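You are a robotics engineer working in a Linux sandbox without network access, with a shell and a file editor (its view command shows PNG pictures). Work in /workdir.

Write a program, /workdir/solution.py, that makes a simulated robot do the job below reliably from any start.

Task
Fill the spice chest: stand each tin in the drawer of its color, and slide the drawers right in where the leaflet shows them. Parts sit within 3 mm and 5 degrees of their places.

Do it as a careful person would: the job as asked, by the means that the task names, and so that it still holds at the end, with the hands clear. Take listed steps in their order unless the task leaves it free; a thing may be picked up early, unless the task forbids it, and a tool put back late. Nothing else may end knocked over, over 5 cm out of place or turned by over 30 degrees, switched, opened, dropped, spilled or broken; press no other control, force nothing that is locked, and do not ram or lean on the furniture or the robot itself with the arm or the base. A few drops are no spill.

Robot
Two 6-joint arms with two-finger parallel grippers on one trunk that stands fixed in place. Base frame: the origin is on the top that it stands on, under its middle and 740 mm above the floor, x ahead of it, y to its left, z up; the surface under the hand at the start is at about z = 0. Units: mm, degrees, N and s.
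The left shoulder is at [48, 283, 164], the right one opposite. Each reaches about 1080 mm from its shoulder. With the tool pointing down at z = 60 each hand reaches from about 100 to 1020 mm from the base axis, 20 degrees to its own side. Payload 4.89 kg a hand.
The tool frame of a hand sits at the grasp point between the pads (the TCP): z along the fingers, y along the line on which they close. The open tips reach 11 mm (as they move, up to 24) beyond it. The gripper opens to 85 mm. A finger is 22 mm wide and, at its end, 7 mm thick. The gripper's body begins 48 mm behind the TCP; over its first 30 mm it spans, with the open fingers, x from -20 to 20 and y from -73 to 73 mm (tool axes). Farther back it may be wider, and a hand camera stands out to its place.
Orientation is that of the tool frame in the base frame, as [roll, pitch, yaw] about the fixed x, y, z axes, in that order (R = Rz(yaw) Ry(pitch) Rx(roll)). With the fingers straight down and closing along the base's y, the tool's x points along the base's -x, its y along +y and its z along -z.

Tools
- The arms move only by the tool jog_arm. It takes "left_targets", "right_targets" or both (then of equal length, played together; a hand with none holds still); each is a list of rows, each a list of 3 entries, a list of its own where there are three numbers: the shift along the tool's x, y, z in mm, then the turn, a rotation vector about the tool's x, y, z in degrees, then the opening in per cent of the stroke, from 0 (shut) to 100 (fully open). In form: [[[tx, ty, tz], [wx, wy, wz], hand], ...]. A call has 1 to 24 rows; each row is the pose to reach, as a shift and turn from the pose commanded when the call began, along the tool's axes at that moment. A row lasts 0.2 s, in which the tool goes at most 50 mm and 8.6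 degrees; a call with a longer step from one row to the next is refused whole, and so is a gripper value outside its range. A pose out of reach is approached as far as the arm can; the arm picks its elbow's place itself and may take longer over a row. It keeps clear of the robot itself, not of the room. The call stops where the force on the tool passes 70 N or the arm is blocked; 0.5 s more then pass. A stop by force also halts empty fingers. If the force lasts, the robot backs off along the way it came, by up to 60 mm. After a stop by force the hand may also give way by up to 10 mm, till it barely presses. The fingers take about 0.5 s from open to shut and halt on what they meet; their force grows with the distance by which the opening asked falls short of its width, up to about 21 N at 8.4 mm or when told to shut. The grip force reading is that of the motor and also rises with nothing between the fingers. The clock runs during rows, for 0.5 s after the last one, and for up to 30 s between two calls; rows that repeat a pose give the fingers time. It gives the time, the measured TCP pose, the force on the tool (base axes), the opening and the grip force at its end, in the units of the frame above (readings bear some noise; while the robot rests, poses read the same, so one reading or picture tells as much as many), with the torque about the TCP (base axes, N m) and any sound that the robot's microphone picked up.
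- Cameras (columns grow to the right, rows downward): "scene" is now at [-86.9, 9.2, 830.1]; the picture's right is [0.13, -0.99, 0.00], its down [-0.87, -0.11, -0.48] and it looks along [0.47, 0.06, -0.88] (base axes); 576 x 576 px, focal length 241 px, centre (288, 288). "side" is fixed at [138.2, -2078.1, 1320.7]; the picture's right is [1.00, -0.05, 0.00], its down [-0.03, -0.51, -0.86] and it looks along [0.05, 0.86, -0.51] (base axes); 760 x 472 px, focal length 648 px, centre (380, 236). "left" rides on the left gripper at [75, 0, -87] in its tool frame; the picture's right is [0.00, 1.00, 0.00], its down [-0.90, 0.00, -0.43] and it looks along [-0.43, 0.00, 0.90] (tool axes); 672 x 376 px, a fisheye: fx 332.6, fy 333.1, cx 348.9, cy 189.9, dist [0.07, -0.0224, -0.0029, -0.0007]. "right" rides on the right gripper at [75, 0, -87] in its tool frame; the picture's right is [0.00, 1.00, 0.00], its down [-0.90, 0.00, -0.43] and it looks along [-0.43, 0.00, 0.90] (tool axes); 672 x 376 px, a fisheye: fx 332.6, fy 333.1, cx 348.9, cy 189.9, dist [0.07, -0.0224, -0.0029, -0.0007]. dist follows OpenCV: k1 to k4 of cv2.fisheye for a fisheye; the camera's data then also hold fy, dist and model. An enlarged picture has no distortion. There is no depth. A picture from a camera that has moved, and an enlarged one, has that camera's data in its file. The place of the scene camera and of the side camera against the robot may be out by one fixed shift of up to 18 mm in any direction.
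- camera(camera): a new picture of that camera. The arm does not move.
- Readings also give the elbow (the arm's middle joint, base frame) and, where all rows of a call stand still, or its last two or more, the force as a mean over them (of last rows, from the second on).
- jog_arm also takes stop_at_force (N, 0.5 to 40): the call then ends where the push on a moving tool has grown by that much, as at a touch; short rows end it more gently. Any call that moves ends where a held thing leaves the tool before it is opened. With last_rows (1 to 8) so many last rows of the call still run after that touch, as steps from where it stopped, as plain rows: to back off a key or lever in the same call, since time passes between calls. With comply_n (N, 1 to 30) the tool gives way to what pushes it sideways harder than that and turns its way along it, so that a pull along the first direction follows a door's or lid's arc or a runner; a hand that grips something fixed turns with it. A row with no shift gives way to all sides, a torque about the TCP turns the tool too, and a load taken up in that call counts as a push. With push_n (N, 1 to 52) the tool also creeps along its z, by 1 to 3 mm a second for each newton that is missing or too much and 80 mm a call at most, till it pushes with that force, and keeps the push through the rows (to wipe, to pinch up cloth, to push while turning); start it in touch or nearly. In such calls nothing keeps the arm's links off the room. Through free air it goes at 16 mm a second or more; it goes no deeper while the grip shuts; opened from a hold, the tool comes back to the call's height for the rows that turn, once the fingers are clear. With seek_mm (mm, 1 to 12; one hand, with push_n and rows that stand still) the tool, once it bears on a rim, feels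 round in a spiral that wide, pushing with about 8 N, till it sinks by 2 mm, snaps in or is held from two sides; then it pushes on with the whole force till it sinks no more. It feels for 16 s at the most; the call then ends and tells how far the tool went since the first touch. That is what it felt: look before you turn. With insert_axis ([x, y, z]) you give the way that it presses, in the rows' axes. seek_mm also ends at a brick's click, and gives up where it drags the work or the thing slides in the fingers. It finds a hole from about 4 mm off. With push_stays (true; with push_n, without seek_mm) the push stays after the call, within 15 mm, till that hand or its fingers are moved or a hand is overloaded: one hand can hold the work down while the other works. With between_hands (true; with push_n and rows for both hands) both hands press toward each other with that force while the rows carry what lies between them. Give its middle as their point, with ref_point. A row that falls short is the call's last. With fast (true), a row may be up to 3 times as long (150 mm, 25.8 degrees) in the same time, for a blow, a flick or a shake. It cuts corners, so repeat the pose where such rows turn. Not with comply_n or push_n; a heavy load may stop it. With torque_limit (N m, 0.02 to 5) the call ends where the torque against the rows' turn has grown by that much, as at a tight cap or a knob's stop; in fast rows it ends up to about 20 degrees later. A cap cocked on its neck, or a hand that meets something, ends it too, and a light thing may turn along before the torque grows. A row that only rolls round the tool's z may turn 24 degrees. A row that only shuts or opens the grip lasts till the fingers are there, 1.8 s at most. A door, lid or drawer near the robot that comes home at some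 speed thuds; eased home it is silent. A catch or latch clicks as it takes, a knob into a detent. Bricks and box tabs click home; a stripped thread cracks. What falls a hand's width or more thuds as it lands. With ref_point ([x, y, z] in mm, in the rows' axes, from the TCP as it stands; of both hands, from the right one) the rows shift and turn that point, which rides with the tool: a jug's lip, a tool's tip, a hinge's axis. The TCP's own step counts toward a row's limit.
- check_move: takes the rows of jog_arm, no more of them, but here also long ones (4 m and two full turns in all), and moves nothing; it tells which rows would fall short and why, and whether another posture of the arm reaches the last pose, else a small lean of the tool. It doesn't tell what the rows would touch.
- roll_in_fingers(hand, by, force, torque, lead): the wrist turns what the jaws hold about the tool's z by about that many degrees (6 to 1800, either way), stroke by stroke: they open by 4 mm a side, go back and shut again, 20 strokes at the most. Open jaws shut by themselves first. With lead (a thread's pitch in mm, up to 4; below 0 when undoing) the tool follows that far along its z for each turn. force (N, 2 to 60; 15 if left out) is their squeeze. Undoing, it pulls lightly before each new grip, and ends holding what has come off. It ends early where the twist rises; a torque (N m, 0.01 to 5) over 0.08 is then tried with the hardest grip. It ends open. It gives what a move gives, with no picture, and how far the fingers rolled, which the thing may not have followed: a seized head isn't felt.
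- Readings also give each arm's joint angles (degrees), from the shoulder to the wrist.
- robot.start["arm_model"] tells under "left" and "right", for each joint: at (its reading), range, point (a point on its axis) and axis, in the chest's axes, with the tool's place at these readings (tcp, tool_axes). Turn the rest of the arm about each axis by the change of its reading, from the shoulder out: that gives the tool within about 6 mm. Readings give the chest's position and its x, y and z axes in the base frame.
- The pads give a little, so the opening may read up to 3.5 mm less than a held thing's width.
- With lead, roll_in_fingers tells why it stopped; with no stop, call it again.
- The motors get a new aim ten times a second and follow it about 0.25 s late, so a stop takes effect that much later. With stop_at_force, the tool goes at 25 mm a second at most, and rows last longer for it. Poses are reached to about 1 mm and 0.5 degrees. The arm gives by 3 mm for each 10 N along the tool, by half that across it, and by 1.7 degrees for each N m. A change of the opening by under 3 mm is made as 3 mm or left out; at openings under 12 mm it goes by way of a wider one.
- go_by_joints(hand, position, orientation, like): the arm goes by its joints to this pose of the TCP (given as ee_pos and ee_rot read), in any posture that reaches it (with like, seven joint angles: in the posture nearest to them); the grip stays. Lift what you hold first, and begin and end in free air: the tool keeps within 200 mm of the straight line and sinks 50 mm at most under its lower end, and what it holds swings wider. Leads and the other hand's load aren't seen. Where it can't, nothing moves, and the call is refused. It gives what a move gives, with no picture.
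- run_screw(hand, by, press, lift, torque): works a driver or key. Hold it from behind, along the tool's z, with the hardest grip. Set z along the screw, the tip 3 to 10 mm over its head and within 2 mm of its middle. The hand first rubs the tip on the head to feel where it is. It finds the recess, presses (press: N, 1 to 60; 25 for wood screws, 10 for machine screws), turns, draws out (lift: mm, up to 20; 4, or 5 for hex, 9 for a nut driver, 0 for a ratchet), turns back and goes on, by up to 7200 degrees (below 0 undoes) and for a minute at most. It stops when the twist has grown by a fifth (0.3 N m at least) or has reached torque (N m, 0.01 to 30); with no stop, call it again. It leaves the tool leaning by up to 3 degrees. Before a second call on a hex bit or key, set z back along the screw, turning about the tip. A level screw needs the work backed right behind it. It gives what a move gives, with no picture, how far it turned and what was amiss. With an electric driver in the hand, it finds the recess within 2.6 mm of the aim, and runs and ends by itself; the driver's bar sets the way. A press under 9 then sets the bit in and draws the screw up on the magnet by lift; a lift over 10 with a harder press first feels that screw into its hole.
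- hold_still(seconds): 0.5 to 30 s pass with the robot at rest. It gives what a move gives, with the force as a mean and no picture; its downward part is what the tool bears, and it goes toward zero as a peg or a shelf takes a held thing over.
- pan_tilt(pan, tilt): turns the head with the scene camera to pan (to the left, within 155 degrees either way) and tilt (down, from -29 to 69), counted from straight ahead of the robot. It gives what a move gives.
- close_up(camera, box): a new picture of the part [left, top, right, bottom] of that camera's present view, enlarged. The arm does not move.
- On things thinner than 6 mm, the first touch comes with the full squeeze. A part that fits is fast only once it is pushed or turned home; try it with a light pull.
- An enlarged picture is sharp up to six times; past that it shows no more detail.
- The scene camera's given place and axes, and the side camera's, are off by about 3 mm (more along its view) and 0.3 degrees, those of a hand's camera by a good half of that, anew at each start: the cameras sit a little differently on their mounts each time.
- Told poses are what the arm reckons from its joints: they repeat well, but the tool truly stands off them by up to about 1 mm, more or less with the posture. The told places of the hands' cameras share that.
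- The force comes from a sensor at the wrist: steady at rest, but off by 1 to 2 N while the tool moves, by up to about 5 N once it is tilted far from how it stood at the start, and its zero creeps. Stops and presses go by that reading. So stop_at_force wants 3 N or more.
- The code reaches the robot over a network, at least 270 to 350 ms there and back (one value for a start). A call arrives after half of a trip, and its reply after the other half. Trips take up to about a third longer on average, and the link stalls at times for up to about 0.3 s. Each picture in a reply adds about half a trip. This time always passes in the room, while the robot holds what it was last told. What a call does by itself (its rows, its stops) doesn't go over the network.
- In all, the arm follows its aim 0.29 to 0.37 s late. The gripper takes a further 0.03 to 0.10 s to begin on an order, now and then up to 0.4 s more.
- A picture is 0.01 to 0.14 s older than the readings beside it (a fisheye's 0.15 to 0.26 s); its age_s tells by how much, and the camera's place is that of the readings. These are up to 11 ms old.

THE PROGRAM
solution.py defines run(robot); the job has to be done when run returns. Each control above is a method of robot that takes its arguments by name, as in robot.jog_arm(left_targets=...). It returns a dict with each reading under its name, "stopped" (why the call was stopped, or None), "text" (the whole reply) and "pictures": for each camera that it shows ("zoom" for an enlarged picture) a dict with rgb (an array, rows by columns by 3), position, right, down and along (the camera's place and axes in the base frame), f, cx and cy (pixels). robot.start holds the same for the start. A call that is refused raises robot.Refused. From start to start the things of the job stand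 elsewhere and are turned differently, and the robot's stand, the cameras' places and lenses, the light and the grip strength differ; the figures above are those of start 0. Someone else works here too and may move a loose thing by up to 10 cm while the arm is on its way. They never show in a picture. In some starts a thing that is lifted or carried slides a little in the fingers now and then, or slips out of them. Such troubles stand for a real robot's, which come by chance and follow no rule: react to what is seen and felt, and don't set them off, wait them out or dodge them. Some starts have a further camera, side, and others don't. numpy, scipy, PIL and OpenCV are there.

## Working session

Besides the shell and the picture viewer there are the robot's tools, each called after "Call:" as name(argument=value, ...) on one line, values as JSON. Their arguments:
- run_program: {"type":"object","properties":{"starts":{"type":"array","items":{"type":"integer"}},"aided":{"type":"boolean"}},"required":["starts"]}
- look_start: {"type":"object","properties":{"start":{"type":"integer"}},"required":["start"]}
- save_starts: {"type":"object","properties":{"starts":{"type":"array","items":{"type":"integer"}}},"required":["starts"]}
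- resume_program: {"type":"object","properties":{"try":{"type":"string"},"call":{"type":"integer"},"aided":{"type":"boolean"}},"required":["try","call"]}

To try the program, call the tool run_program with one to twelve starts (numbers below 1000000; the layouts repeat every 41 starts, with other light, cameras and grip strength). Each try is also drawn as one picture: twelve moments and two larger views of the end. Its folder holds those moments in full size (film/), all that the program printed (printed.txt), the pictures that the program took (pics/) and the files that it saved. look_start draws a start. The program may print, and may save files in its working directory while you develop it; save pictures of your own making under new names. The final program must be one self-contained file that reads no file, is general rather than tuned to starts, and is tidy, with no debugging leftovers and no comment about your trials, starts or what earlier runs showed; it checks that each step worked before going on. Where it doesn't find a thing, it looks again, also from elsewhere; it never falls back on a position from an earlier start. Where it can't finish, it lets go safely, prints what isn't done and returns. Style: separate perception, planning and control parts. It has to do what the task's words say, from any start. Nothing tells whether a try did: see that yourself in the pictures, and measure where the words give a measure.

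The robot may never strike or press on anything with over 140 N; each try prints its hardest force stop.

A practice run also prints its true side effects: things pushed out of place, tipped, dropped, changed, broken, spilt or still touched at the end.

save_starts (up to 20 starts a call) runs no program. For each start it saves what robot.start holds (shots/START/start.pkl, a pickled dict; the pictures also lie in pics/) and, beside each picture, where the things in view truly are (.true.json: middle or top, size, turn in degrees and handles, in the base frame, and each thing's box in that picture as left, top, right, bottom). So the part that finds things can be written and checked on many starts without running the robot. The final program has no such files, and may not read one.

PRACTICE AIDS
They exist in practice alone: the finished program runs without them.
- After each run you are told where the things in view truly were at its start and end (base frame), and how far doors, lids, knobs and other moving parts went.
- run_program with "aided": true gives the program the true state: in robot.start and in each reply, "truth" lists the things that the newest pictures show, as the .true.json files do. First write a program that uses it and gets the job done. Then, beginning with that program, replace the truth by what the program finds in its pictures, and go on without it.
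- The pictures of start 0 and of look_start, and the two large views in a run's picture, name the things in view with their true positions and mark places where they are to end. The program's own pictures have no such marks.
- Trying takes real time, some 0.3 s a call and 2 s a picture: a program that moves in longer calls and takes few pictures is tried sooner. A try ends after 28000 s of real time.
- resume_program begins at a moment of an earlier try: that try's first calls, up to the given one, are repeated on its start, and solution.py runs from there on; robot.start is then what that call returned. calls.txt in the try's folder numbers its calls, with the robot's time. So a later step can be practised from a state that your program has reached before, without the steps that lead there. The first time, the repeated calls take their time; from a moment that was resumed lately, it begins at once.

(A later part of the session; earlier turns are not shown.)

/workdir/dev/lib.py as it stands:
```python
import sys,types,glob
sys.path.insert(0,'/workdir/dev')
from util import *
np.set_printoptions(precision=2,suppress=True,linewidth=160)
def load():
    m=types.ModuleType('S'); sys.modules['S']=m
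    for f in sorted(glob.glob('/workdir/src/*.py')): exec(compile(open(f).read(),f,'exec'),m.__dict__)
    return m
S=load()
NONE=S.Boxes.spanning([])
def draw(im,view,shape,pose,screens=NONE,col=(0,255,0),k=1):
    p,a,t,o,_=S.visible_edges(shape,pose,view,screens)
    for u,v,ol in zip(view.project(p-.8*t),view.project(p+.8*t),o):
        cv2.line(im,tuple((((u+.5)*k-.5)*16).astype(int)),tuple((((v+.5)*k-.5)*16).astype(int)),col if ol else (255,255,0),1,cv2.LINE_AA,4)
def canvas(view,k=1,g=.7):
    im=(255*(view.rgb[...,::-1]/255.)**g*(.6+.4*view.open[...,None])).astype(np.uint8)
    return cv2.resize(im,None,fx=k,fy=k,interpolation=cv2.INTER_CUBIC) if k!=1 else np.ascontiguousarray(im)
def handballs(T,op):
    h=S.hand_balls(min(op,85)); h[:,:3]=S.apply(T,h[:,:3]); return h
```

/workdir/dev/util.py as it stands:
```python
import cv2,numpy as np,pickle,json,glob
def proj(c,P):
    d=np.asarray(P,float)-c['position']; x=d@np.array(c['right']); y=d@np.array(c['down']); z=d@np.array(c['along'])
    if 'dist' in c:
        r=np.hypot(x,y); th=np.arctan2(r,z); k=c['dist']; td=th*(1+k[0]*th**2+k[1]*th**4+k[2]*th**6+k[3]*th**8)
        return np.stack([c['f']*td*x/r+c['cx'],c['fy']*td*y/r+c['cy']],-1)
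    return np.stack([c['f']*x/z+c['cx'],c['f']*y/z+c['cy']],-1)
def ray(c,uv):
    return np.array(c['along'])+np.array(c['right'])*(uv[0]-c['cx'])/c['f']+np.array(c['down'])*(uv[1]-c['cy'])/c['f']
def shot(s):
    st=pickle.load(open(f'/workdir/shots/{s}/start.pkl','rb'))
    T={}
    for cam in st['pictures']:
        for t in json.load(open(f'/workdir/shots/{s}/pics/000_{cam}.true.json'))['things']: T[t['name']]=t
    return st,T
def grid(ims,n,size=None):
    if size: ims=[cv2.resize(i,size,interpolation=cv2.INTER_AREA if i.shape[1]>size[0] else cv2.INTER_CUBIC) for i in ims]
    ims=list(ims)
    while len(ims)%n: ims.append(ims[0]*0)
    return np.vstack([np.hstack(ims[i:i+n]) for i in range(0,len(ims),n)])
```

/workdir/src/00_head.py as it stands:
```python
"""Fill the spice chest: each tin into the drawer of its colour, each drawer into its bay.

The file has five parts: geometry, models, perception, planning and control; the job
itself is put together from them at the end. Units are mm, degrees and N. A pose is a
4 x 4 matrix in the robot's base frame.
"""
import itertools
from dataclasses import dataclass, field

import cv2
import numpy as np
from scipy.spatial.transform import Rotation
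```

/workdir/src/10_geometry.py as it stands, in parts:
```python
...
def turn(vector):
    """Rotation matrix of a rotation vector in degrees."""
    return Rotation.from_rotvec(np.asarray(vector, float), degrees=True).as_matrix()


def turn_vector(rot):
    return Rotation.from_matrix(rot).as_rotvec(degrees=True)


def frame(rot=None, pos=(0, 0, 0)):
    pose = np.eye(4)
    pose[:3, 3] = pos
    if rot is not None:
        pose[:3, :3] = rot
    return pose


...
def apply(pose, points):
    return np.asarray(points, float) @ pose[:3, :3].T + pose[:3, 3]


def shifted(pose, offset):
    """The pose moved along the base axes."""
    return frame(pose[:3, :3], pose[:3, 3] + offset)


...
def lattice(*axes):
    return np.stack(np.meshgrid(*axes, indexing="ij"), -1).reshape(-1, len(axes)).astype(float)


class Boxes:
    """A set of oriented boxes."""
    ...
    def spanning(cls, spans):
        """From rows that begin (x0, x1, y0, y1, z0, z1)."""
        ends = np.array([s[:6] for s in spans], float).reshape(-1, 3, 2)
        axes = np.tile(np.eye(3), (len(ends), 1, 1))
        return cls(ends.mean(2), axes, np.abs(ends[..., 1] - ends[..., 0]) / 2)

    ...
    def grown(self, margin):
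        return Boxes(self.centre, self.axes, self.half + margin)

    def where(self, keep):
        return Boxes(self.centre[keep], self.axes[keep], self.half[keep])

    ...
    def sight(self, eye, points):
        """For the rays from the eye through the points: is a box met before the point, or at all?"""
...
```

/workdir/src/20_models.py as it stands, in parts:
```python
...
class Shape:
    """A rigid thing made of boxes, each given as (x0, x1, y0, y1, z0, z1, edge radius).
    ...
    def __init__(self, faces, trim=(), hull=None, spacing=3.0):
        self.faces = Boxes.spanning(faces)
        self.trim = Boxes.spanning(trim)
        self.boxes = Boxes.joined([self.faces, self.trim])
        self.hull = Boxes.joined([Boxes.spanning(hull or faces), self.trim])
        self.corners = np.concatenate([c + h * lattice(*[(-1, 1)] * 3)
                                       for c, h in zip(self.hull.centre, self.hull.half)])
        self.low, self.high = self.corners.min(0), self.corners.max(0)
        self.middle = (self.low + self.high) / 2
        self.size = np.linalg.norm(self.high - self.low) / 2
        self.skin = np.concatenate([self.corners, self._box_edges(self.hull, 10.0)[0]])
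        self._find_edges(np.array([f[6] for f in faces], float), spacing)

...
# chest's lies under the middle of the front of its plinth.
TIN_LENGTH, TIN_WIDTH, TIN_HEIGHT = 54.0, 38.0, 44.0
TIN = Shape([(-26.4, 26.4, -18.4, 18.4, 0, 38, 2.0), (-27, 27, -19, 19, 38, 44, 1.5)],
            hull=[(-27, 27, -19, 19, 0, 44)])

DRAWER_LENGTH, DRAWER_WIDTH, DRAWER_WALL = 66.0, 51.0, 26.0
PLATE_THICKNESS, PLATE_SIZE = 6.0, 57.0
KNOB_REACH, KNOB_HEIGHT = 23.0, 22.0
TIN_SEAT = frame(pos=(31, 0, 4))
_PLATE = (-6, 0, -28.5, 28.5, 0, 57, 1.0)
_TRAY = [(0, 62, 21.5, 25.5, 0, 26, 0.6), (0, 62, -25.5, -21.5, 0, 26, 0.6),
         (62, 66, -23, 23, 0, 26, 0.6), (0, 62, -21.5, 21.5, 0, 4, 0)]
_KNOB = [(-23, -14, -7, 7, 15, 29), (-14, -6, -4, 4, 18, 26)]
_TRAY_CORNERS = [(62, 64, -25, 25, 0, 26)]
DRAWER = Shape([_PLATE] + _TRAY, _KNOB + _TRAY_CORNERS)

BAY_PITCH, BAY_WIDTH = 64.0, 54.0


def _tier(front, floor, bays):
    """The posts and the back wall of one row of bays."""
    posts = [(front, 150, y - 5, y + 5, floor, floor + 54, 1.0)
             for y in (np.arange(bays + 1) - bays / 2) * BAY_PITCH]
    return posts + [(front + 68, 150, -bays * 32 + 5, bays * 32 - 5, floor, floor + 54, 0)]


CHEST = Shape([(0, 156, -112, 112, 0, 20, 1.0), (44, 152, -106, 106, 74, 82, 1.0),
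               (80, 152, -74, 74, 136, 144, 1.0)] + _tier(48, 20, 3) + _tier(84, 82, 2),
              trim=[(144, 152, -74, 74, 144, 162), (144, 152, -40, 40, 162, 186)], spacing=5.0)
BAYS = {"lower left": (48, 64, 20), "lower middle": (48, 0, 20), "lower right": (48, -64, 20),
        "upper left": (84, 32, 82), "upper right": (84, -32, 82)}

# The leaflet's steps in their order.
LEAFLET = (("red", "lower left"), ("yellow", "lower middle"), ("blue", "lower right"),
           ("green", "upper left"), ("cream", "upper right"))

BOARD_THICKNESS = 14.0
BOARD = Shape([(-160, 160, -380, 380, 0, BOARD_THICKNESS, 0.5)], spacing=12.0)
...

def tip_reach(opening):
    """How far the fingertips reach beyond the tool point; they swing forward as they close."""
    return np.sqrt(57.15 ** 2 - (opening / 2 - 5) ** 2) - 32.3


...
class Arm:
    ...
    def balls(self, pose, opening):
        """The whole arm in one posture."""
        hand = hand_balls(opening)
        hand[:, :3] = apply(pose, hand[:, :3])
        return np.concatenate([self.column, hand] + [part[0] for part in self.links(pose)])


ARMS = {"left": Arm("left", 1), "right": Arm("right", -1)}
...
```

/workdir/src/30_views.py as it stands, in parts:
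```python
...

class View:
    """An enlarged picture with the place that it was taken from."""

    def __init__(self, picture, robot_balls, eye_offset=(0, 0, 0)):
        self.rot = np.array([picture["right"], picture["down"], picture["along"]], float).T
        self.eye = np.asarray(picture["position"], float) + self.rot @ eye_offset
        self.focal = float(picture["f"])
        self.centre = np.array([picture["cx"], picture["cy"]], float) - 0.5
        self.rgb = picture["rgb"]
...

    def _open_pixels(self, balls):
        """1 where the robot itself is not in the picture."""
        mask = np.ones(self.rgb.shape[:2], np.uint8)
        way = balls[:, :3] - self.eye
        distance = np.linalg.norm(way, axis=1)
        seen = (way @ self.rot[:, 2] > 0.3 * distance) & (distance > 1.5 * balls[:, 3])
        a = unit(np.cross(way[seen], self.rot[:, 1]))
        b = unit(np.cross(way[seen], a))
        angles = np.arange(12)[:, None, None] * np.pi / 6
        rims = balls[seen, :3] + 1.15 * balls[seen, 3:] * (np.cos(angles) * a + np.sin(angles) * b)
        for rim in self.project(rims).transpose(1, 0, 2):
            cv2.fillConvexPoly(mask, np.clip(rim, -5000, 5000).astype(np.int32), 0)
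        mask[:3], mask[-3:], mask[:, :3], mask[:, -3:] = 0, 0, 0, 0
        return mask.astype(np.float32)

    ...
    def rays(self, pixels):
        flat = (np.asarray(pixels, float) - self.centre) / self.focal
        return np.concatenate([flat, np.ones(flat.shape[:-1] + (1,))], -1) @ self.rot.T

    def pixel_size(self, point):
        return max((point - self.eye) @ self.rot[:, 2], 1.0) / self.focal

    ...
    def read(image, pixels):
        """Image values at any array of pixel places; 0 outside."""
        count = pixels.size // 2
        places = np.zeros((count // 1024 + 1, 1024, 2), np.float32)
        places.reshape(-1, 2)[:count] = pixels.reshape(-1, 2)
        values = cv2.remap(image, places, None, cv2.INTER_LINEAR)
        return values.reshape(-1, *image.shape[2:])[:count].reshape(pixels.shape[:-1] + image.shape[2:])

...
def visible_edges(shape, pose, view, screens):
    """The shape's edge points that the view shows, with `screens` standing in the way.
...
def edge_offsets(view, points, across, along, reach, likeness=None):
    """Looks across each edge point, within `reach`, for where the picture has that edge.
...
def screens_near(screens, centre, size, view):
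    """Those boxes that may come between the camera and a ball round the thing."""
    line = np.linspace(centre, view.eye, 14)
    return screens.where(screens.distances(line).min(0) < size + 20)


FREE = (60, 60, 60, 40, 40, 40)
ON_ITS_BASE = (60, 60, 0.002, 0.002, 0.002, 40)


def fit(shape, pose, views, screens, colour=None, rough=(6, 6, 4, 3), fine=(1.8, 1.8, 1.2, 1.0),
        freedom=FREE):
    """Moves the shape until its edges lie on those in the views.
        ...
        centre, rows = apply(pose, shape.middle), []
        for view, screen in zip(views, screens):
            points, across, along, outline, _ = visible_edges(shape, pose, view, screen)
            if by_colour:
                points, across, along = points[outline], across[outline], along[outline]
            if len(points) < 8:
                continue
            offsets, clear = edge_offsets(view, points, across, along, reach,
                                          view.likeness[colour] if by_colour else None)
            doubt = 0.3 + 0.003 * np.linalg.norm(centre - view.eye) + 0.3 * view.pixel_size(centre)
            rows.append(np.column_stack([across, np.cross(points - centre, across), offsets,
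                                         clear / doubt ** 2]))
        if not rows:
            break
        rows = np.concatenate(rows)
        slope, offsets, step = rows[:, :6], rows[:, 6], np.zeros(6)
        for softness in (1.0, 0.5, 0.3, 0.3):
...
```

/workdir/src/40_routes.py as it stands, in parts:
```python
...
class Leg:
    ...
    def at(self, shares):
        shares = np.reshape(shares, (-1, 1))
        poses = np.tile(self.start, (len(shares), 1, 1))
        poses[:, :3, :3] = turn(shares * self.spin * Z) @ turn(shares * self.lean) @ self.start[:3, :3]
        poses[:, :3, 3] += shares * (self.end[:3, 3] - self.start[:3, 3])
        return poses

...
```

View /tmp/a.png

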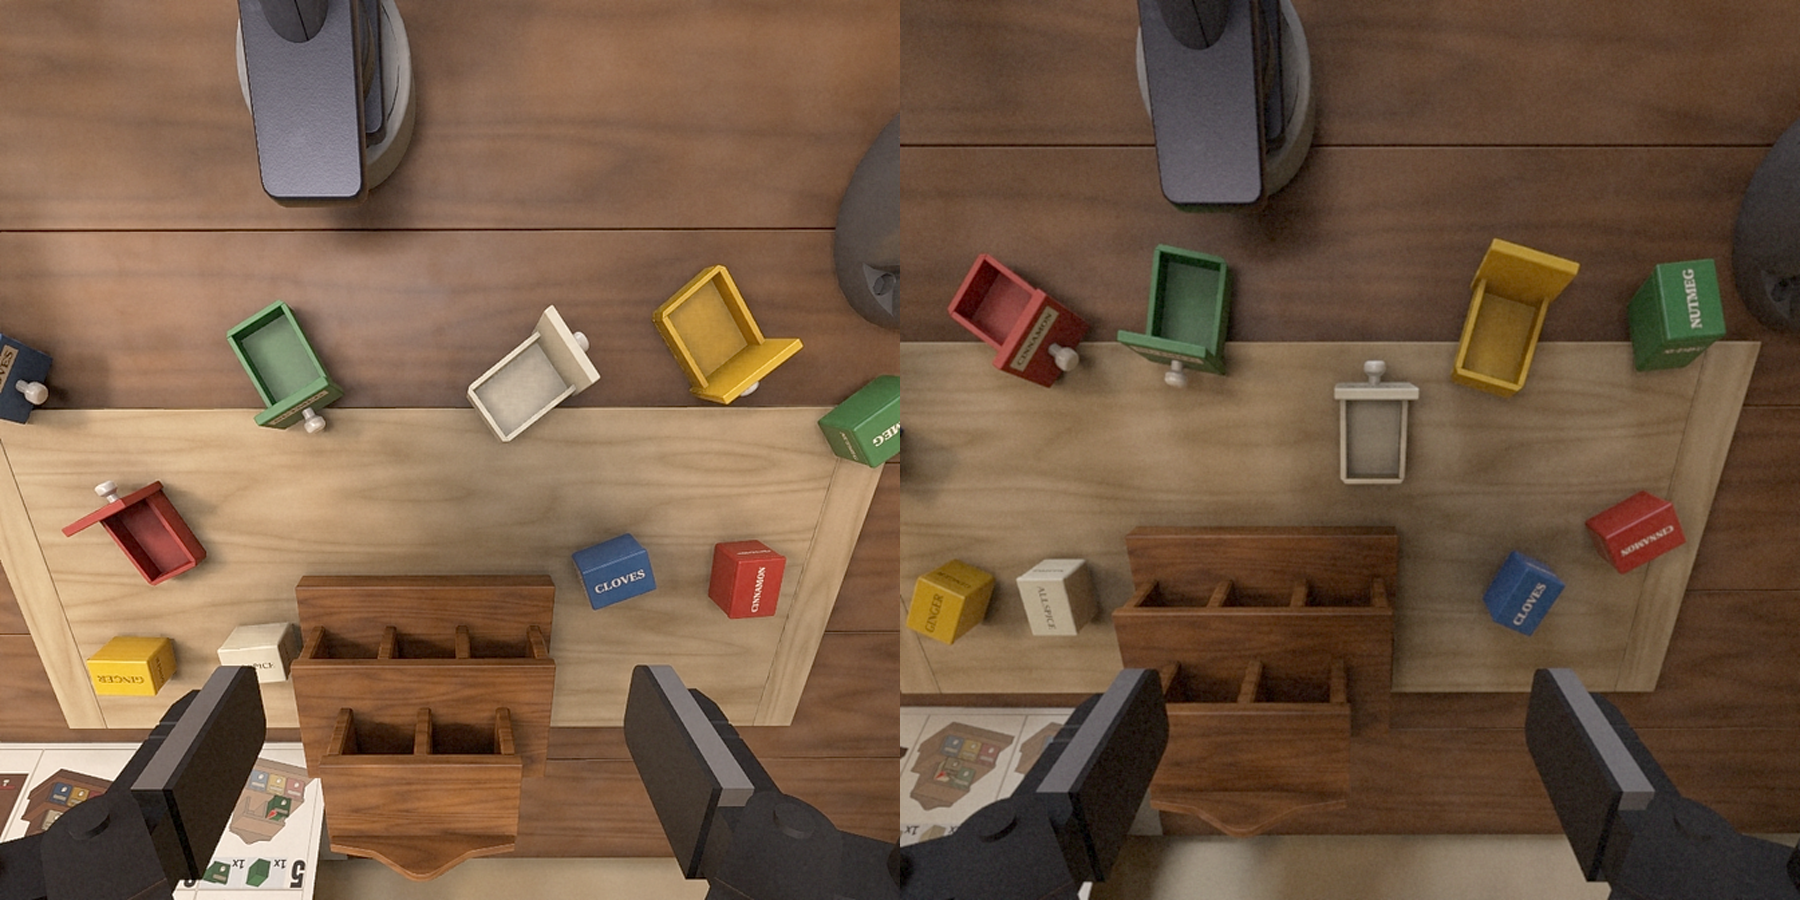

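```bash
cd /workdir && python3 - <<'E'
s=open('src/20_models.py').read()
a=s.index("TIN_LENGTH, TIN_WIDTH"); b=s.index("# The leaflet's steps")
new='''TIN_LENGTH, TIN_WIDTH, TIN_HEIGHT = 54.0, 38.0, 44.0
TIN = Shape([(-26.7, 26.7, -18.7, 18.7, 0, 38.4, 2.0), (-27, 27, -19, 19, 38.4, 44, 1.5)],
            hull=[(-27, 27, -19, 19, 0, 44)])

TRAY_LENGTH, TRAY_WIDTH, TRAY_HEIGHT = 65.8, 49.8, 21.8
PLATE_THICKNESS, PLATE_SIZE = 6.8, 57.0
KNOB_REACH, KNOB_HEIGHT = 23.0, 22.0
TIN_SEAT = frame(pos=(31, 0, 4))
_PLATE = (-6.8, 0, -28.5, 28.5, 0, 57, 1.0)
_TRAY = [(0, 61.8, 20.9, 24.9, 0, 21.8, 0.4), (0, 61.8, -24.9, -20.9, 0, 21.8, 0.4),
         (61.8, 65.8, -22.2, 22.2, 0, 21.8, 0.4), (0, 61.8, -20.9, 20.9, 0, 4, 0)]
_KNOB = [(-23, -15, -7, 7, 15, 29), (-15, -6.8, -4, 4, 18, 26)]
_TRAY_CORNERS = [(61.8, 63.8, -24.3, 24.3, 0, 21.8)]
DRAWER = Shape([_PLATE] + _TRAY, _KNOB + _TRAY_CORNERS,
               hull=[_PLATE, (0, 65.8, -24.9, 24.9, 0, 21.8)])
FULL_DRAWER = Shape([_PLATE, *_TRAY, (4, 58, -19, 19, 4, 48, 1.5)], _KNOB + _TRAY_CORNERS,
                    hull=[_PLATE, (0, 65.8, -24.9, 24.9, 0, 21.8), (2, 60, -20, 20, 4, 48)])

BAY_PITCH, POST_WIDTH, BAY_HEIGHT = 63.6, 11.6, 54.0


def _tier(front, floor, bays):
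    """The posts and the back wall of one row of bays."""
    middles, half, top = (np.arange(bays + 1) - bays / 2) * BAY_PITCH, POST_WIDTH / 2, floor + BAY_HEIGHT
    return ([(front, 156, y - half, y + half, floor, top, 1.0) for y in middles]
            + [(front + 72, 156, middles[0] + half, middles[-1] - half, floor, top, 0)])


CHEST = Shape([(0, 156, -112, 112, 0, 25, 1.0), (37.3, 156, -104, 104, 79, 89, 1.0),
               (77.3, 156, -72, 72, 143, 152.3, 1.0)] + _tier(39.4, 25, 3) + _tier(79.4, 89, 2),
              trim=[(146, 156, -70, 70, 152.3, 166), (146, 156, -40, 40, 166, 186)], spacing=4.0)
BAYS = {"lower left": (39.4, BAY_PITCH, 25), "lower middle": (39.4, 0, 25),
        "lower right": (39.4, -BAY_PITCH, 25),
        "upper left": (79.4, BAY_PITCH / 2, 89), "upper right": (79.4, -BAY_PITCH / 2, 89)}

'''
open('src/20_models.py','w').write(s[:a]+new+s[b:])
E
cat >> dev/lib.py <<'E'
COL={'cinnamon':'red','ginger':'yellow','cloves':'blue','nutmeg':'green','allspice':'cream'}
SURV=(0,3,7,12,18,20,30,31,34,35,37,40)
def truth_things(T):
    "-> {(kind,colour):(shape,pose,tilt)}; tilted ones only roughly"
    o={}
    for n,t in T.items():
        w=n.split()
        if w[-1]=='tin' and w[0] in COL: k,sh=('tin',COL[w[0]]),S.TIN
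        elif w[-1]=='drawer': k,sh=('drawer',w[0]),S.DRAWER
        elif n=='spice chest': k,sh=('chest','wood'),S.CHEST
        elif 'pastry' in n: k,sh=('board','board'),S.BOARD
        else: continue
        R=S.turn((t['yaw']+90)*S.Z); o[k]=(sh,S.frame(R,np.array(t['centre'])-R@sh.middle),t['tilt'])
    return o
def survey(s):
    V=pickle.load(open(f'/workdir/runs/008_start{s}/views.pkl','rb')); out=[]
    for v in V:
        w=S.View(v,np.concatenate([S.MAST]+[S.ARMS[h].balls(v['poses'][h],85) for h in S.ARMS])); w.hand=v['hand']; w.tool=v['tool']; w.raw=v; out.append(w)
    return out,truth_things(shot(s)[1])
E
cat > /tmp/a.py <<'E'
import sys; sys.path.insert(0,'/workdir/dev')
from lib import *
D={}
for s in SURV:
    views,T=survey(s)
    for v in views:
        g=S.lattice(np.arange(4,672,4),np.arange(4,672,4)); far=v.eye+v.rays(g)*900
        m={k:sh.hull.at(p).grown(5+t*.5).sight(v.eye,far)[1] for k,(sh,p,t) in T.items()}
        op=v.read(v.open,g)>.99; tone=v.read(v.tone,g)
        cnt=sum(x.astype(int) for k,x in m.items() if k[0]!='board')
        r=v.rays(g); G=v.eye+r*(-v.eye[2]/r[:,2:])
        bm=T['board','board'][0].hull.at(T['board','board'][1]).grown(-6).sight(v.eye,far)[1]&(cnt==0)&op
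        if bm.sum()<300: continue
        ref=np.median(tone[bm],0)
        D.setdefault(('ref',),[]).append(ref[None])
        D.setdefault('board',[]).append(tone[bm]-ref)
        D.setdefault('table',[]).append(tone[op&(cnt==0)&~m['board','board']&(G[:,0]>60)&(G[:,0]<400)&(np.abs(G[:,1])<330)&(r[:,2]<0)]-ref)
        for k,(sh,p,t) in T.items():
            if k[0]=='board' or t>15: continue
            B=sh.hull.at(p).grown(-4-t*.2); B=B.where(B.half.min(1)>0)
            D.setdefault(k[1],[]).append(tone[B.sight(v.eye,far)[1]&(cnt==1)&op]-ref)
ref=np.concatenate(D.pop(('ref',))); print((np.exp(ref)-10)[::3].round())
D={k:np.concatenate(v) for k,v in D.items()}
pickle.dump(D,open('/tmp/col.pkl','wb'))
cols=dict(board=(200,200,0),table=(128,128,128),wood=(0,100,200),red=(0,0,255),yellow=(0,255,255),blue=(255,0,0),green=(0,255,0),cream=(255,255,255))
im=np.zeros((800,1600,3),np.uint8)
for k in cols:
    d=D[k]; d=d[np.random.permutation(len(d))[:6000]]; u=d[:,0]-d[:,1]; w=d[:,2]-d[:,1]; l=d.mean(1)
    print(k,np.percentile(u,[2,10,50,90,98]),np.percentile(w,[2,10,50,90,98]),np.percentile(l,[2,50,98]))
    for x,y in ((400+u*300,400-w*300),(1200+w*300,300-l*250)): im[np.clip(y,0,799).astype(int),np.clip(x,0,1599).astype(int)]=cols[k]
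cv2.imwrite('/tmp/a.png',im)
E
python3 /tmp/a.py
```

```text
Traceback (most recent call last):
  File "/tmp/a.py", line 12, in <module>
    bm=T['board','board'][0].hull.at(T['board','board'][1]).grown(-6).sight(v.eye,far)[1]&(cnt==0)&op
       ~^^^^^^^^^^^^^^^^^
KeyError: ('board', 'board')
```

View /tmp/a.png

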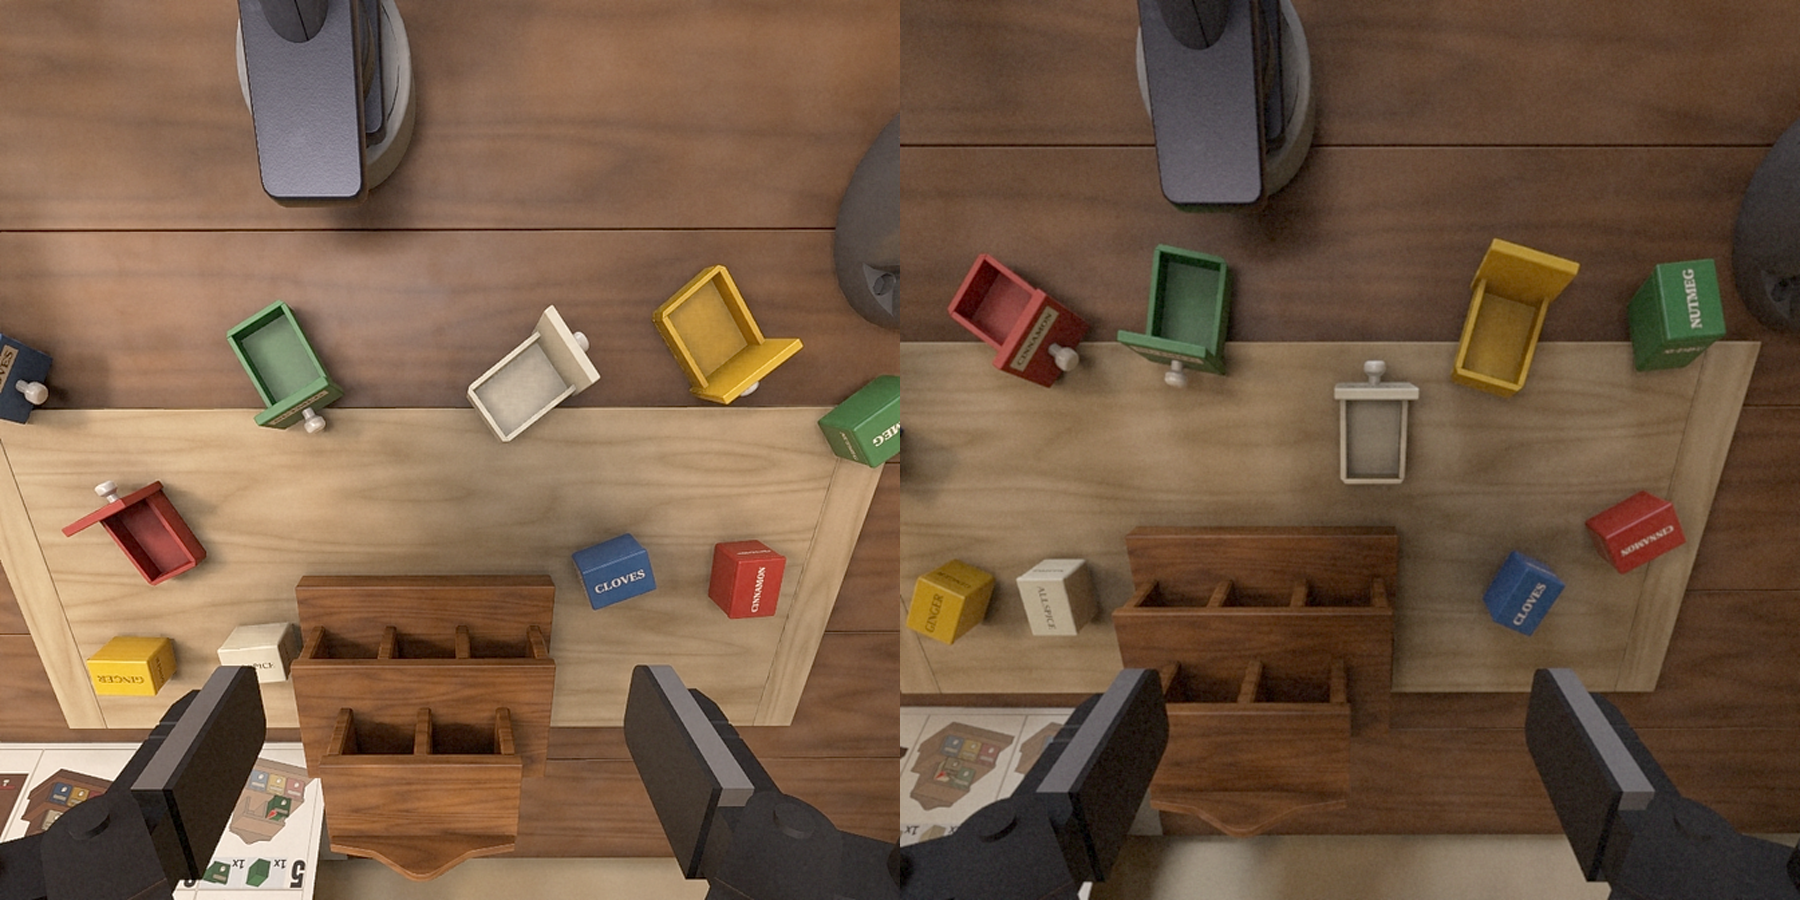

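```bash
cd /workdir && python3 - <<'E'
s=open('dev/lib.py').read()
s=s.replace("    return o\ndef survey","    if ('chest','wood') in o: o['board','board']=(S.BOARD,S.frame(pos=o['chest','wood'][1][:3,3]+(18,0,-14)),0)\n    return o\ndef survey")
open('dev/lib.py','w').write(s)
E
python3 - <<'E'
import sys; sys.path.insert(0,'/workdir/dev')
from lib import *
print({s:len(truth_things(shot(s)[1])) for s in range(41)})
E
ls runs/008_start3/pics | head -20; sed -i 's/    views,T=survey(s)/    views,T=survey(s)\n    if len(T)<12: continue/' /tmp/a.py; python3 /tmp/a.py
```

```text
{0: 12, 1: 12, 2: 12, 3: 12, 4: 12, 5: 12, 6: 12, 7: 12, 8: 12, 9: 12, 10: 12, 11: 12, 12: 12, 13: 12, 14: 12, 15: 12, 16: 12, 17: 12, 18: 12, 19: 12, 20: 12, 21: 12, 22: 12, 23: 12, 24: 12, 25: 12, 26: 12, 27: 12, 28: 12, 29: 12, 30: 12, 31: 12, 32: 12, 33: 12, 34: 12, 35: 12, 36: 12, 37: 12, 38: 12, 39: 12, 40: 12}
000_left.json
000_left.png
000_right.json
000_right.png
000_scene.json
000_scene.png
000_side.json
000_side.png
007_zoom.json
007_zoom.png
009_zoom.json
009_zoom.png
012_zoom.json
012_zoom.png
016_zoom.json
016_zoom.png
018_zoom.json
018_zoom.png
021_zoom.json
021_zoom.png
[[145. 110.  76.]
 [157. 122.  87.]
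 [162. 122.  77.]
 [115.  83.  52.]
 [108.  87.  64.]
 [126.  95.  66.]
 [155. 119.  84.]
 [184. 144. 105.]
 [116.  89.  57.]
 [136. 101.  65.]
 [122.  94.  68.]
 [138. 107.  79.]
 [165. 128.  87.]
 [111.  86.  58.]
 [ 89.  65.  42.]
 [124.  94.  63.]
 [ 97.  78.  56.]
 [123.  99.  71.]
 [100.  81.  56.]
 [134. 106.  73.]
 [121. 103.  74.]
 [137. 111.  80.]
 [126.  95.  64.]
 [118.  90.  62.]]
board [-0.04 -0.02  0.    0.03  0.05] [-0.08 -0.04 -0.    0.03  0.05] [-0.52 -0.    0.37]
table [0.03 0.05 0.1  0.16 0.19] [-0.06 -0.02  0.06  0.13  0.17] [-1.   -0.4  -0.04]
wood [0.12 0.23 0.28 0.34 0.39] [-0.36 -0.31 -0.2  -0.07  0.16] [-1.96 -0.77 -0.29]
red [0.1  0.41 0.69 1.   1.08] [-0.05  0.01  0.17  0.27  0.3 ] [-1.56 -0.66  0.05]
yellow [-0.01  0.05  0.12  0.19  0.26] [-1.31 -1.21 -0.9  -0.46 -0.27] [-0.98 -0.24  0.16]
blue [-0.64 -0.6  -0.42 -0.29 -0.18] [0.35 0.49 0.63 0.73 0.8 ] [-1.5  -0.51  0.13]
green [-0.76 -0.68 -0.53 -0.41 -0.21] [-0.32 -0.28 -0.05  0.06  0.1 ] [-1.71 -0.65 -0.02]
cream [-0.18 -0.15 -0.11 -0.06  0.06] [-0.08  0.06  0.13  0.17  0.19] [-0.57  0.28  0.7 ]
```

View /tmp/a.png

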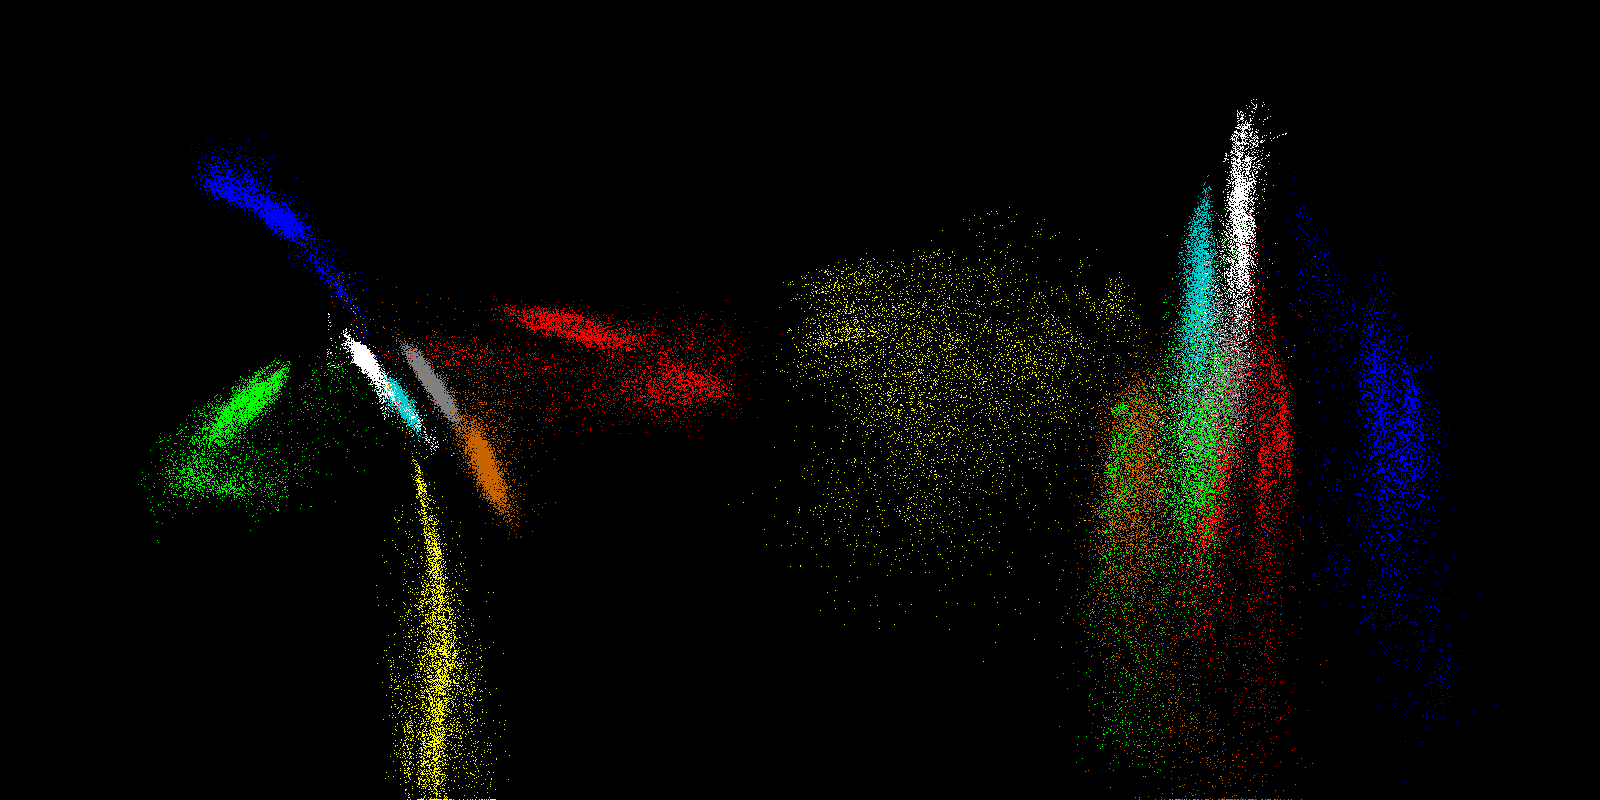

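```bash
cd /workdir && cat > dev/pads.py <<'E'
import sys; sys.path.insert(0,'/workdir/dev')
from lib import *
V=pickle.load(open('runs/006_start13/views.pkl','rb'))
ims=[]
for i in (0,11,12,13):
    v=S.View(V[i],np.array([[0,0,-1e4,1.]])); v.eye=v.eye+v.rot@(1.8,-.2,5.25); v.rot=v.rot@S.turn((.39,-.16,0))
    sh=S.Shape([(-11,11,s*42.5,s*49,-26.5,11,.3) if s>0 else (-11,11,-49,-42.5,-26.5,11,.3) for s in (1,-1)],spacing=1.5)
    im=canvas(v,2,.5); draw(im,v,sh,V[i]['tool'],k=2); print(V[i]['width'])
    ims.append(np.hstack([im[600:1344,:300],im[600:1344,-300:]]))
cv2.imwrite('/tmp/a.png',np.hstack(ims[1:]))
E
python3 dev/pads.py
```

```text
85.2
85.2
85.2
85.2
```

View /tmp/a.png

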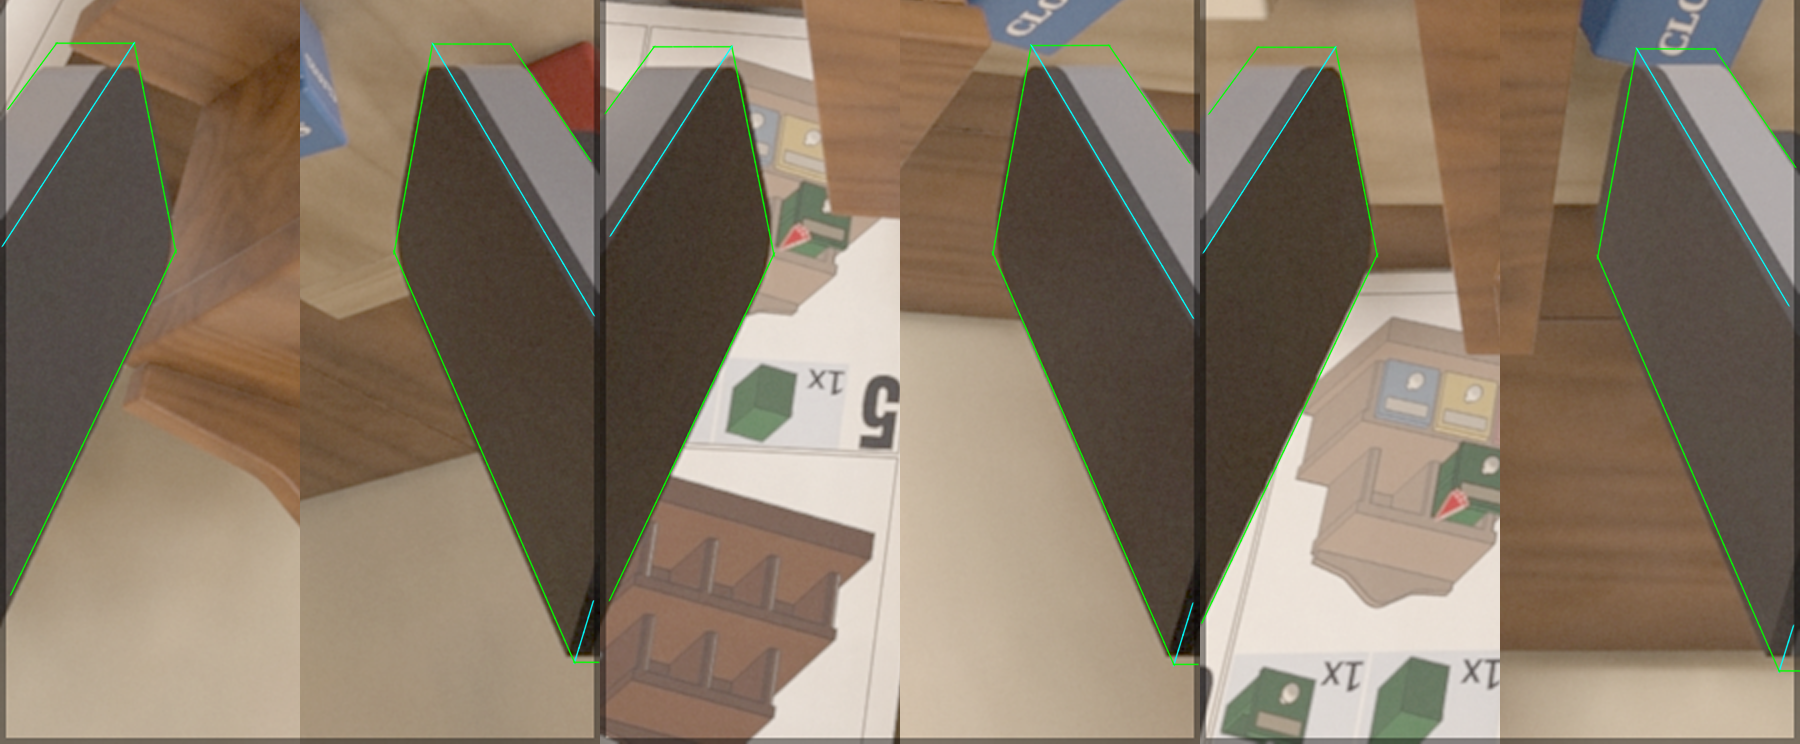

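```bash
cd /workdir && python3 - <<'E'
s=open('src/20_models.py').read()
s=s.replace('''def tip_reach(opening):''','''# The two finger pads of a fully open hand, in the tool frame.
PADS = Shape([(-x, x, side * y0, side * y1, z0, z1, 0.1) for side in (-1, 1)
              for x, y0, y1, z0, z1 in ((11, 42.4, 44, -26.3, 7.5), (11.3, 44, 49, -26.3, 7.1),
                                        (6, 42.4, 49, 7.5, 11))], spacing=1.5)


def tip_reach(opening):''')
open('src/20_models.py','w').write(s)
s=open('src/30_views.py').read()
a=s.index("class View:"); b=s.index("    def _open_pixels")
s=s[:a]+'''def ramp(values, none, full):
    return np.clip((values - none) / (full - none), 0, 1)


class View:
    """An enlarged picture with the place that it was taken from."""

    def __init__(self, picture, robot_balls, eye_offset=(0, 0, 0), board_tone=None):
        self.rot = np.array([picture["right"], picture["down"], picture["along"]], float).T
        self.eye = np.asarray(picture["position"], float) + self.rot @ eye_offset
        self.focal = float(picture["f"])
        self.centre = np.array([picture["cx"], picture["cy"]], float) - 0.5
        self.rgb = picture["rgb"]
        self.tone = np.log(cv2.GaussianBlur(self.rgb.astype(np.float32), (0, 0), 0.9) + 10)
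        self.open = self._open_pixels(robot_balls)
        self.board_tone, self._likeness = board_tone, {}

    def likeness(self, colour):
        """How much each pixel has this colour, from 0 to 1.

        Colours are judged against the board's, which takes out the light and the camera's cast.
        """
        if not self._likeness:
            red, green, blue = (cv2.GaussianBlur(self.tone, (0, 0), 0.8) - self.board_tone).transpose(2, 0, 1)
            warm = 0.62 * (red - green) - 0.78 * (blue - green)
            pink = 0.78 * (red - green) + 0.62 * (blue - green)
            pale = ramp(np.abs(pink), 0.08, 0.04) * ramp(green, -1.3, -0.9)
            self._likeness = {
                "red": ramp(pink, 0.18, 0.34),
                "yellow": ramp(warm, 0.1, 0.4) * ramp(pink, -0.02, -0.12),
                "blue": ramp(warm, -0.4, -0.58),
                "green": ramp(green - red, 0.1, 0.3) * ramp(pink, -0.08, -0.2) * ramp(warm, -0.55, -0.45),
                "cream": ramp(warm, -0.03, -0.13) * ramp(warm, -0.38, -0.3) * pale,
                "wood": ramp(warm, 0.08, 0.22) * ramp(pink, 0, 0.04) * ramp(pink, 0.26, 0.18),
                "board": ramp(np.abs(warm), 0.16, 0.1) * pale}
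        return self._likeness[colour]

'''+s[b:]
s=s.replace("view.likeness[colour] if","view.likeness(colour) if")
s=s.replace('''FREE = (60, 60, 60, 40, 40, 40)
''','''FREE = (60, 60, 60, 40, 40, 40)
NO_TURN = (60, 60, 60, 0.002, 0.002, 0.002)
''')
s+='''

def agreement(shape, pose, views, screens, colour):
    """How well the views bear out the pose, from 0 to 1, and how much of the thing they show.

    The second figure is about 1 where the best view shows the whole outline.
    """
    centre, total, weights = apply(pose, shape.middle), 0.0, []
    for view in views:
        near = screens_near(screens, centre, shape.size, view)
        points, across, along, outline, _ = visible_edges(shape, pose, view, near)
        if outline.sum() < 8:
            continue
        pixel = view.pixel_size(centre)
        offsets, clear = edge_offsets(view, points, across, along, 1.5)
        on_edge = np.mean(np.sqrt(clear) * np.exp(-0.5 * (offsets / (0.5 + 0.5 * pixel)) ** 2))
        step = (1.2 + 1.5 * pixel) * across[outline]
        inside, outside = (view.at(view.likeness(colour), points[outline] + s * step).mean() for s in (-1, 1))
        weights.append(outline.sum() * shape.spacing / shape.girth)
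        total += weights[-1] * (0.6 * on_edge + 0.4 * (inside - 0.7 * outside))
    return (total / sum(weights), max(weights)) if weights else (0.0, 0.0)


def find_eye_offset(views, tools):
    """Where the camera truly sits, in its own axes, from how it sees the open fingers."""
    rot, shifts = views[0].rot, lattice(*[np.arange(-7, 7.1, 0.7)] * 2, np.arange(-12, 12.1, 1.5))
    bare, votes = [copy.copy(view) for view in views], 0
    for view, tool in zip(bare, tools):
        view.open = np.pad(np.ones(np.subtract(view.open.shape, 6), np.float32), 3)
        points, across, *_ = visible_edges(PADS, tool, view, NOTHING)
        points = points - (shifts @ view.rot.T)[:, None]
        change = view.at(view.tone, points + 0.5 * across) - view.at(view.tone, points - 0.5 * across)
        votes = votes + np.minimum(np.linalg.norm(change, axis=2), 0.6).mean(1)
    start = shifts[votes.argmax()]
    fits = [fit(PADS, shifted(tool, -view.rot @ start), [view], NOTHING, rough=(), fine=(1, 0.7, 0.7),
                freedom=NO_TURN) for view, tool in zip(bare, tools)]
    return np.median([(tool - pose)[:3, 3] @ view.rot for view, tool, pose in zip(bare, tools, fits)], 0)


def find_board_tone(views):
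    """The board's colour: that of the brighter half of the top in front of the robot."""
    points = lattice(np.arange(180, 460, 8), np.arange(-400, 500, 8), [BOARD_THICKNESS])
    tones = np.concatenate([view.at(view.tone, points)[view.at(view.open, points) > 0.99] for view in views])
    return np.median(tones[tones[:, 1] > np.percentile(tones[:, 1], 55)], 0)
'''
s=s.replace("rot, shifts = views[0].rot, lattice","shifts = lattice")
open('src/30_views.py','w').write(s)
s=open('src/20_models.py').read()
s=s.replace("        self.skin =","        self.spacing, self.girth = spacing, 1.45 * (self.high - self.low).sum()\n        self.skin =")
open('src/20_models.py','w').write(s)
s=open('src/10_geometry.py').read()
s=s.rstrip('\n')+"\n\n\nNOTHING = Boxes.spanning([])\n"
open('src/10_geometry.py','w').write(s)
s=open('src/00_head.py').read()
s=s.replace("import itertools","import copy\nimport itertools")
open('src/00_head.py','w').write(s)
s=open('dev/lib.py').read()
s=s.replace("    return out,truth_things","""    for h in S.ARMS:
        W=[w for w in out if w.hand==h]; off=S.find_eye_offset(W,[w.tool for w in W]); tone=S.find_board_tone(W)
        for w in W: w.eye=w.eye+w.rot@off; w.board_tone=tone; w.off=off
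    return out,truth_things""")
open('dev/lib.py','w').write(s)
E
cat > /tmp/a.py <<'E'
import sys,time; sys.path.insert(0,'/workdir/dev')
from lib import *
for s in SURV:
    t0=time.time(); views,T=survey(s); t=time.time()-t0
    for h in S.ARMS:
        W=[w for w in views if w.hand==h]
        each=np.array([S.find_eye_offset([w],[w.tool]) for w in W])
        p=T['chest','wood'][1]; q=S.fit(S.CHEST,p,W,NONE,'wood')
        print(s,h,W[0].off,np.abs(each).max(0),(np.exp(W[0].board_tone)-10).round(),'chest',q[:3,3]-p[:3,3],S.turn_vector(q[:3,:3]),np.array(S.agreement(S.CHEST,q,W,NONE,'wood')),round(t,1))
E
python3 /tmp/a.py
```

```text
0 left [ 1.49  0.07 -1.16] [0.11 0.19 0.57] [175. 136.  98.] chest [ 0.96 -1.28  0.83] [-0.12 -0.7  -0.13] [0.77 1.01] 5.1
0 right [ 1.85 -0.76  1.86] [0.58 0.41 0.24] [172. 130.  89.] chest [0.61 0.04 0.22] [ 0.07 -0.4   0.05] [0.8  1.05] 5.1
3 left [-0.33  1.67  0.25] [0.32 0.47 0.23] [136.  98.  60.] chest [2.   0.27 1.59] [ 0.34 -0.85  0.2 ] [0.74 1.03] 5.5
3 right [-0.43 -0.47 -3.47] [0.17 0.2  0.01] [160. 121.  75.] chest [-1.49  1.5   1.94] [0.46 0.12 0.09] [0.78 1.  ] 5.5
7 left [-0.05 -0.41  0.44] [0.51 0.11 0.3 ] [138. 104.  72.] chest [ 0.44 -1.14  0.32] [-0.01 -0.31 -0.16] [0.78 1.05] 4.2
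7 right [-0.37 -0.96  2.05] [0.22 0.17 0.14] [120.  95.  66.] chest [0.55 0.38 1.07] [ 0.21 -0.38  0.02] [0.79 1.  ] 4.2
12 left [-0.86 -0.83 -0.3 ] [0.24 0.21 0.24] [190. 150. 109.] chest [ 2.34 -0.67  0.51] [ 0.31 -1.04  0.02] [0.7  1.03] 4.3
12 right [-0.46 -1.71 -0.14] [0.32 0.48 0.41] [180. 140.  99.] chest [ 3.   -1.    1.45] [ 0.08 -0.74  0.04] [0.81 0.99] 4.3
18 left [0.52 1.47 1.16] [0.3  0.6  0.21] [170. 127.  80.] chest [ 0.38 -0.23  0.83] [ 0.29 -0.58  0.23] [0.77 1.03] 4.1
18 right [ 0.09 -0.16  3.64] [0.21 0.07 0.25] [134. 103.  66.] chest [1.66 2.05 0.42] [ 0.45 -0.66  0.2 ] [0.78 1.  ] 4.1
20 left [ 0.39 -0.6  -2.77] [0.17 0.09 0.22] [136. 105.  76.] chest [ 2.29 -0.57  0.36] [ 0.04 -0.38 -0.01] [0.79 1.  ] 4.4
20 right [-0.28 -0.54  0.53] [0.33 0.37 0.55] [144. 112.  80.] chest [1.57 0.86 0.36] [ 0.19 -0.75  0.09] [0.82 0.97] 4.4
30 left [-0.15 -0.18 -0.93] [0.24 0.12 0.37] [126.  98.  65.] chest [1.88 0.97 1.8 ] [ 0.2  -0.65 -0.05] [0.8  0.96] 4.4
30 right [-0.3   0.06  1.26] [0.13 0.37 0.4 ] [200. 155. 103.] chest [1.03 0.03 0.22] [ 0.05 -0.44 -0.06] [0.8  1.05] 4.4
31 left [-1.91  1.24  3.11] [0.61 0.86 0.35] [143. 108.  70.] chest [-0.96 -1.55  0.4 ] [-0.21 -0.01  0.07] [0.67 1.03] 3.7
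31 right [ 0.69 -0.91  1.47] [0.45 0.2  0.53] [95. 70. 45.] chest [1.23 0.07 0.78] [ 0.05 -0.42  0.06] [0.72 1.05] 3.7
34 left [ 1.12 -0.64  0.44] [0.32 0.54 0.33] [119.  95.  67.] chest [2.32 0.22 1.57] [ 0.23 -0.72  0.03] [0.78 1.  ] 4.2
34 right [-0.05  1.42  1.01] [0.07 0.39 0.11] [112.  89.  63.] chest [ 1.79 -0.01 -0.68] [ 0.11 -0.8   0.1 ] [0.78 1.  ] 4.2
35 left [-0.28  1.51  1.19] [0.39 0.2  0.19] [134. 105.  71.] chest [1.48 0.1  0.55] [ 0.15 -0.69 -0.05] [0.69 1.01] 4.1
35 right [1.76 1.69 3.31] [0.41 0.42 0.15] [119.  98.  67.] chest [2.08 0.16 0.14] [ 0.07 -0.55  0.06] [0.76 1.05] 4.1
37 left [-0.31 -0.24  1.94] [0.41 0.23 0.18] [150. 122.  89.] chest [ 1.82 -2.18  1.05] [ 0.11 -0.87 -0.12] [0.75 0.96] 4.2
37 right [-0.29  1.   -3.06] [0.49 0.22 0.23] [159. 134.  97.] chest [0.62 0.42 0.3 ] [ 0.32 -0.44  0.1 ] [0.8  1.03] 4.2
40 left [-1.13  0.91 -1.1 ] [0.29 0.16 0.12] [140. 108.  73.] chest [ 1.37 -0.76  0.26] [-0.04 -0.49  0.02] [0.71 1.08] 3.7
40 right [-0.99  1.9   0.83] [0.27 0.24 0.18] [134. 102.  68.] chest [ 0.96  1.54 -0.36] [ 0.38 -0.31  0.16] [0.69 1.05] 3.7
```

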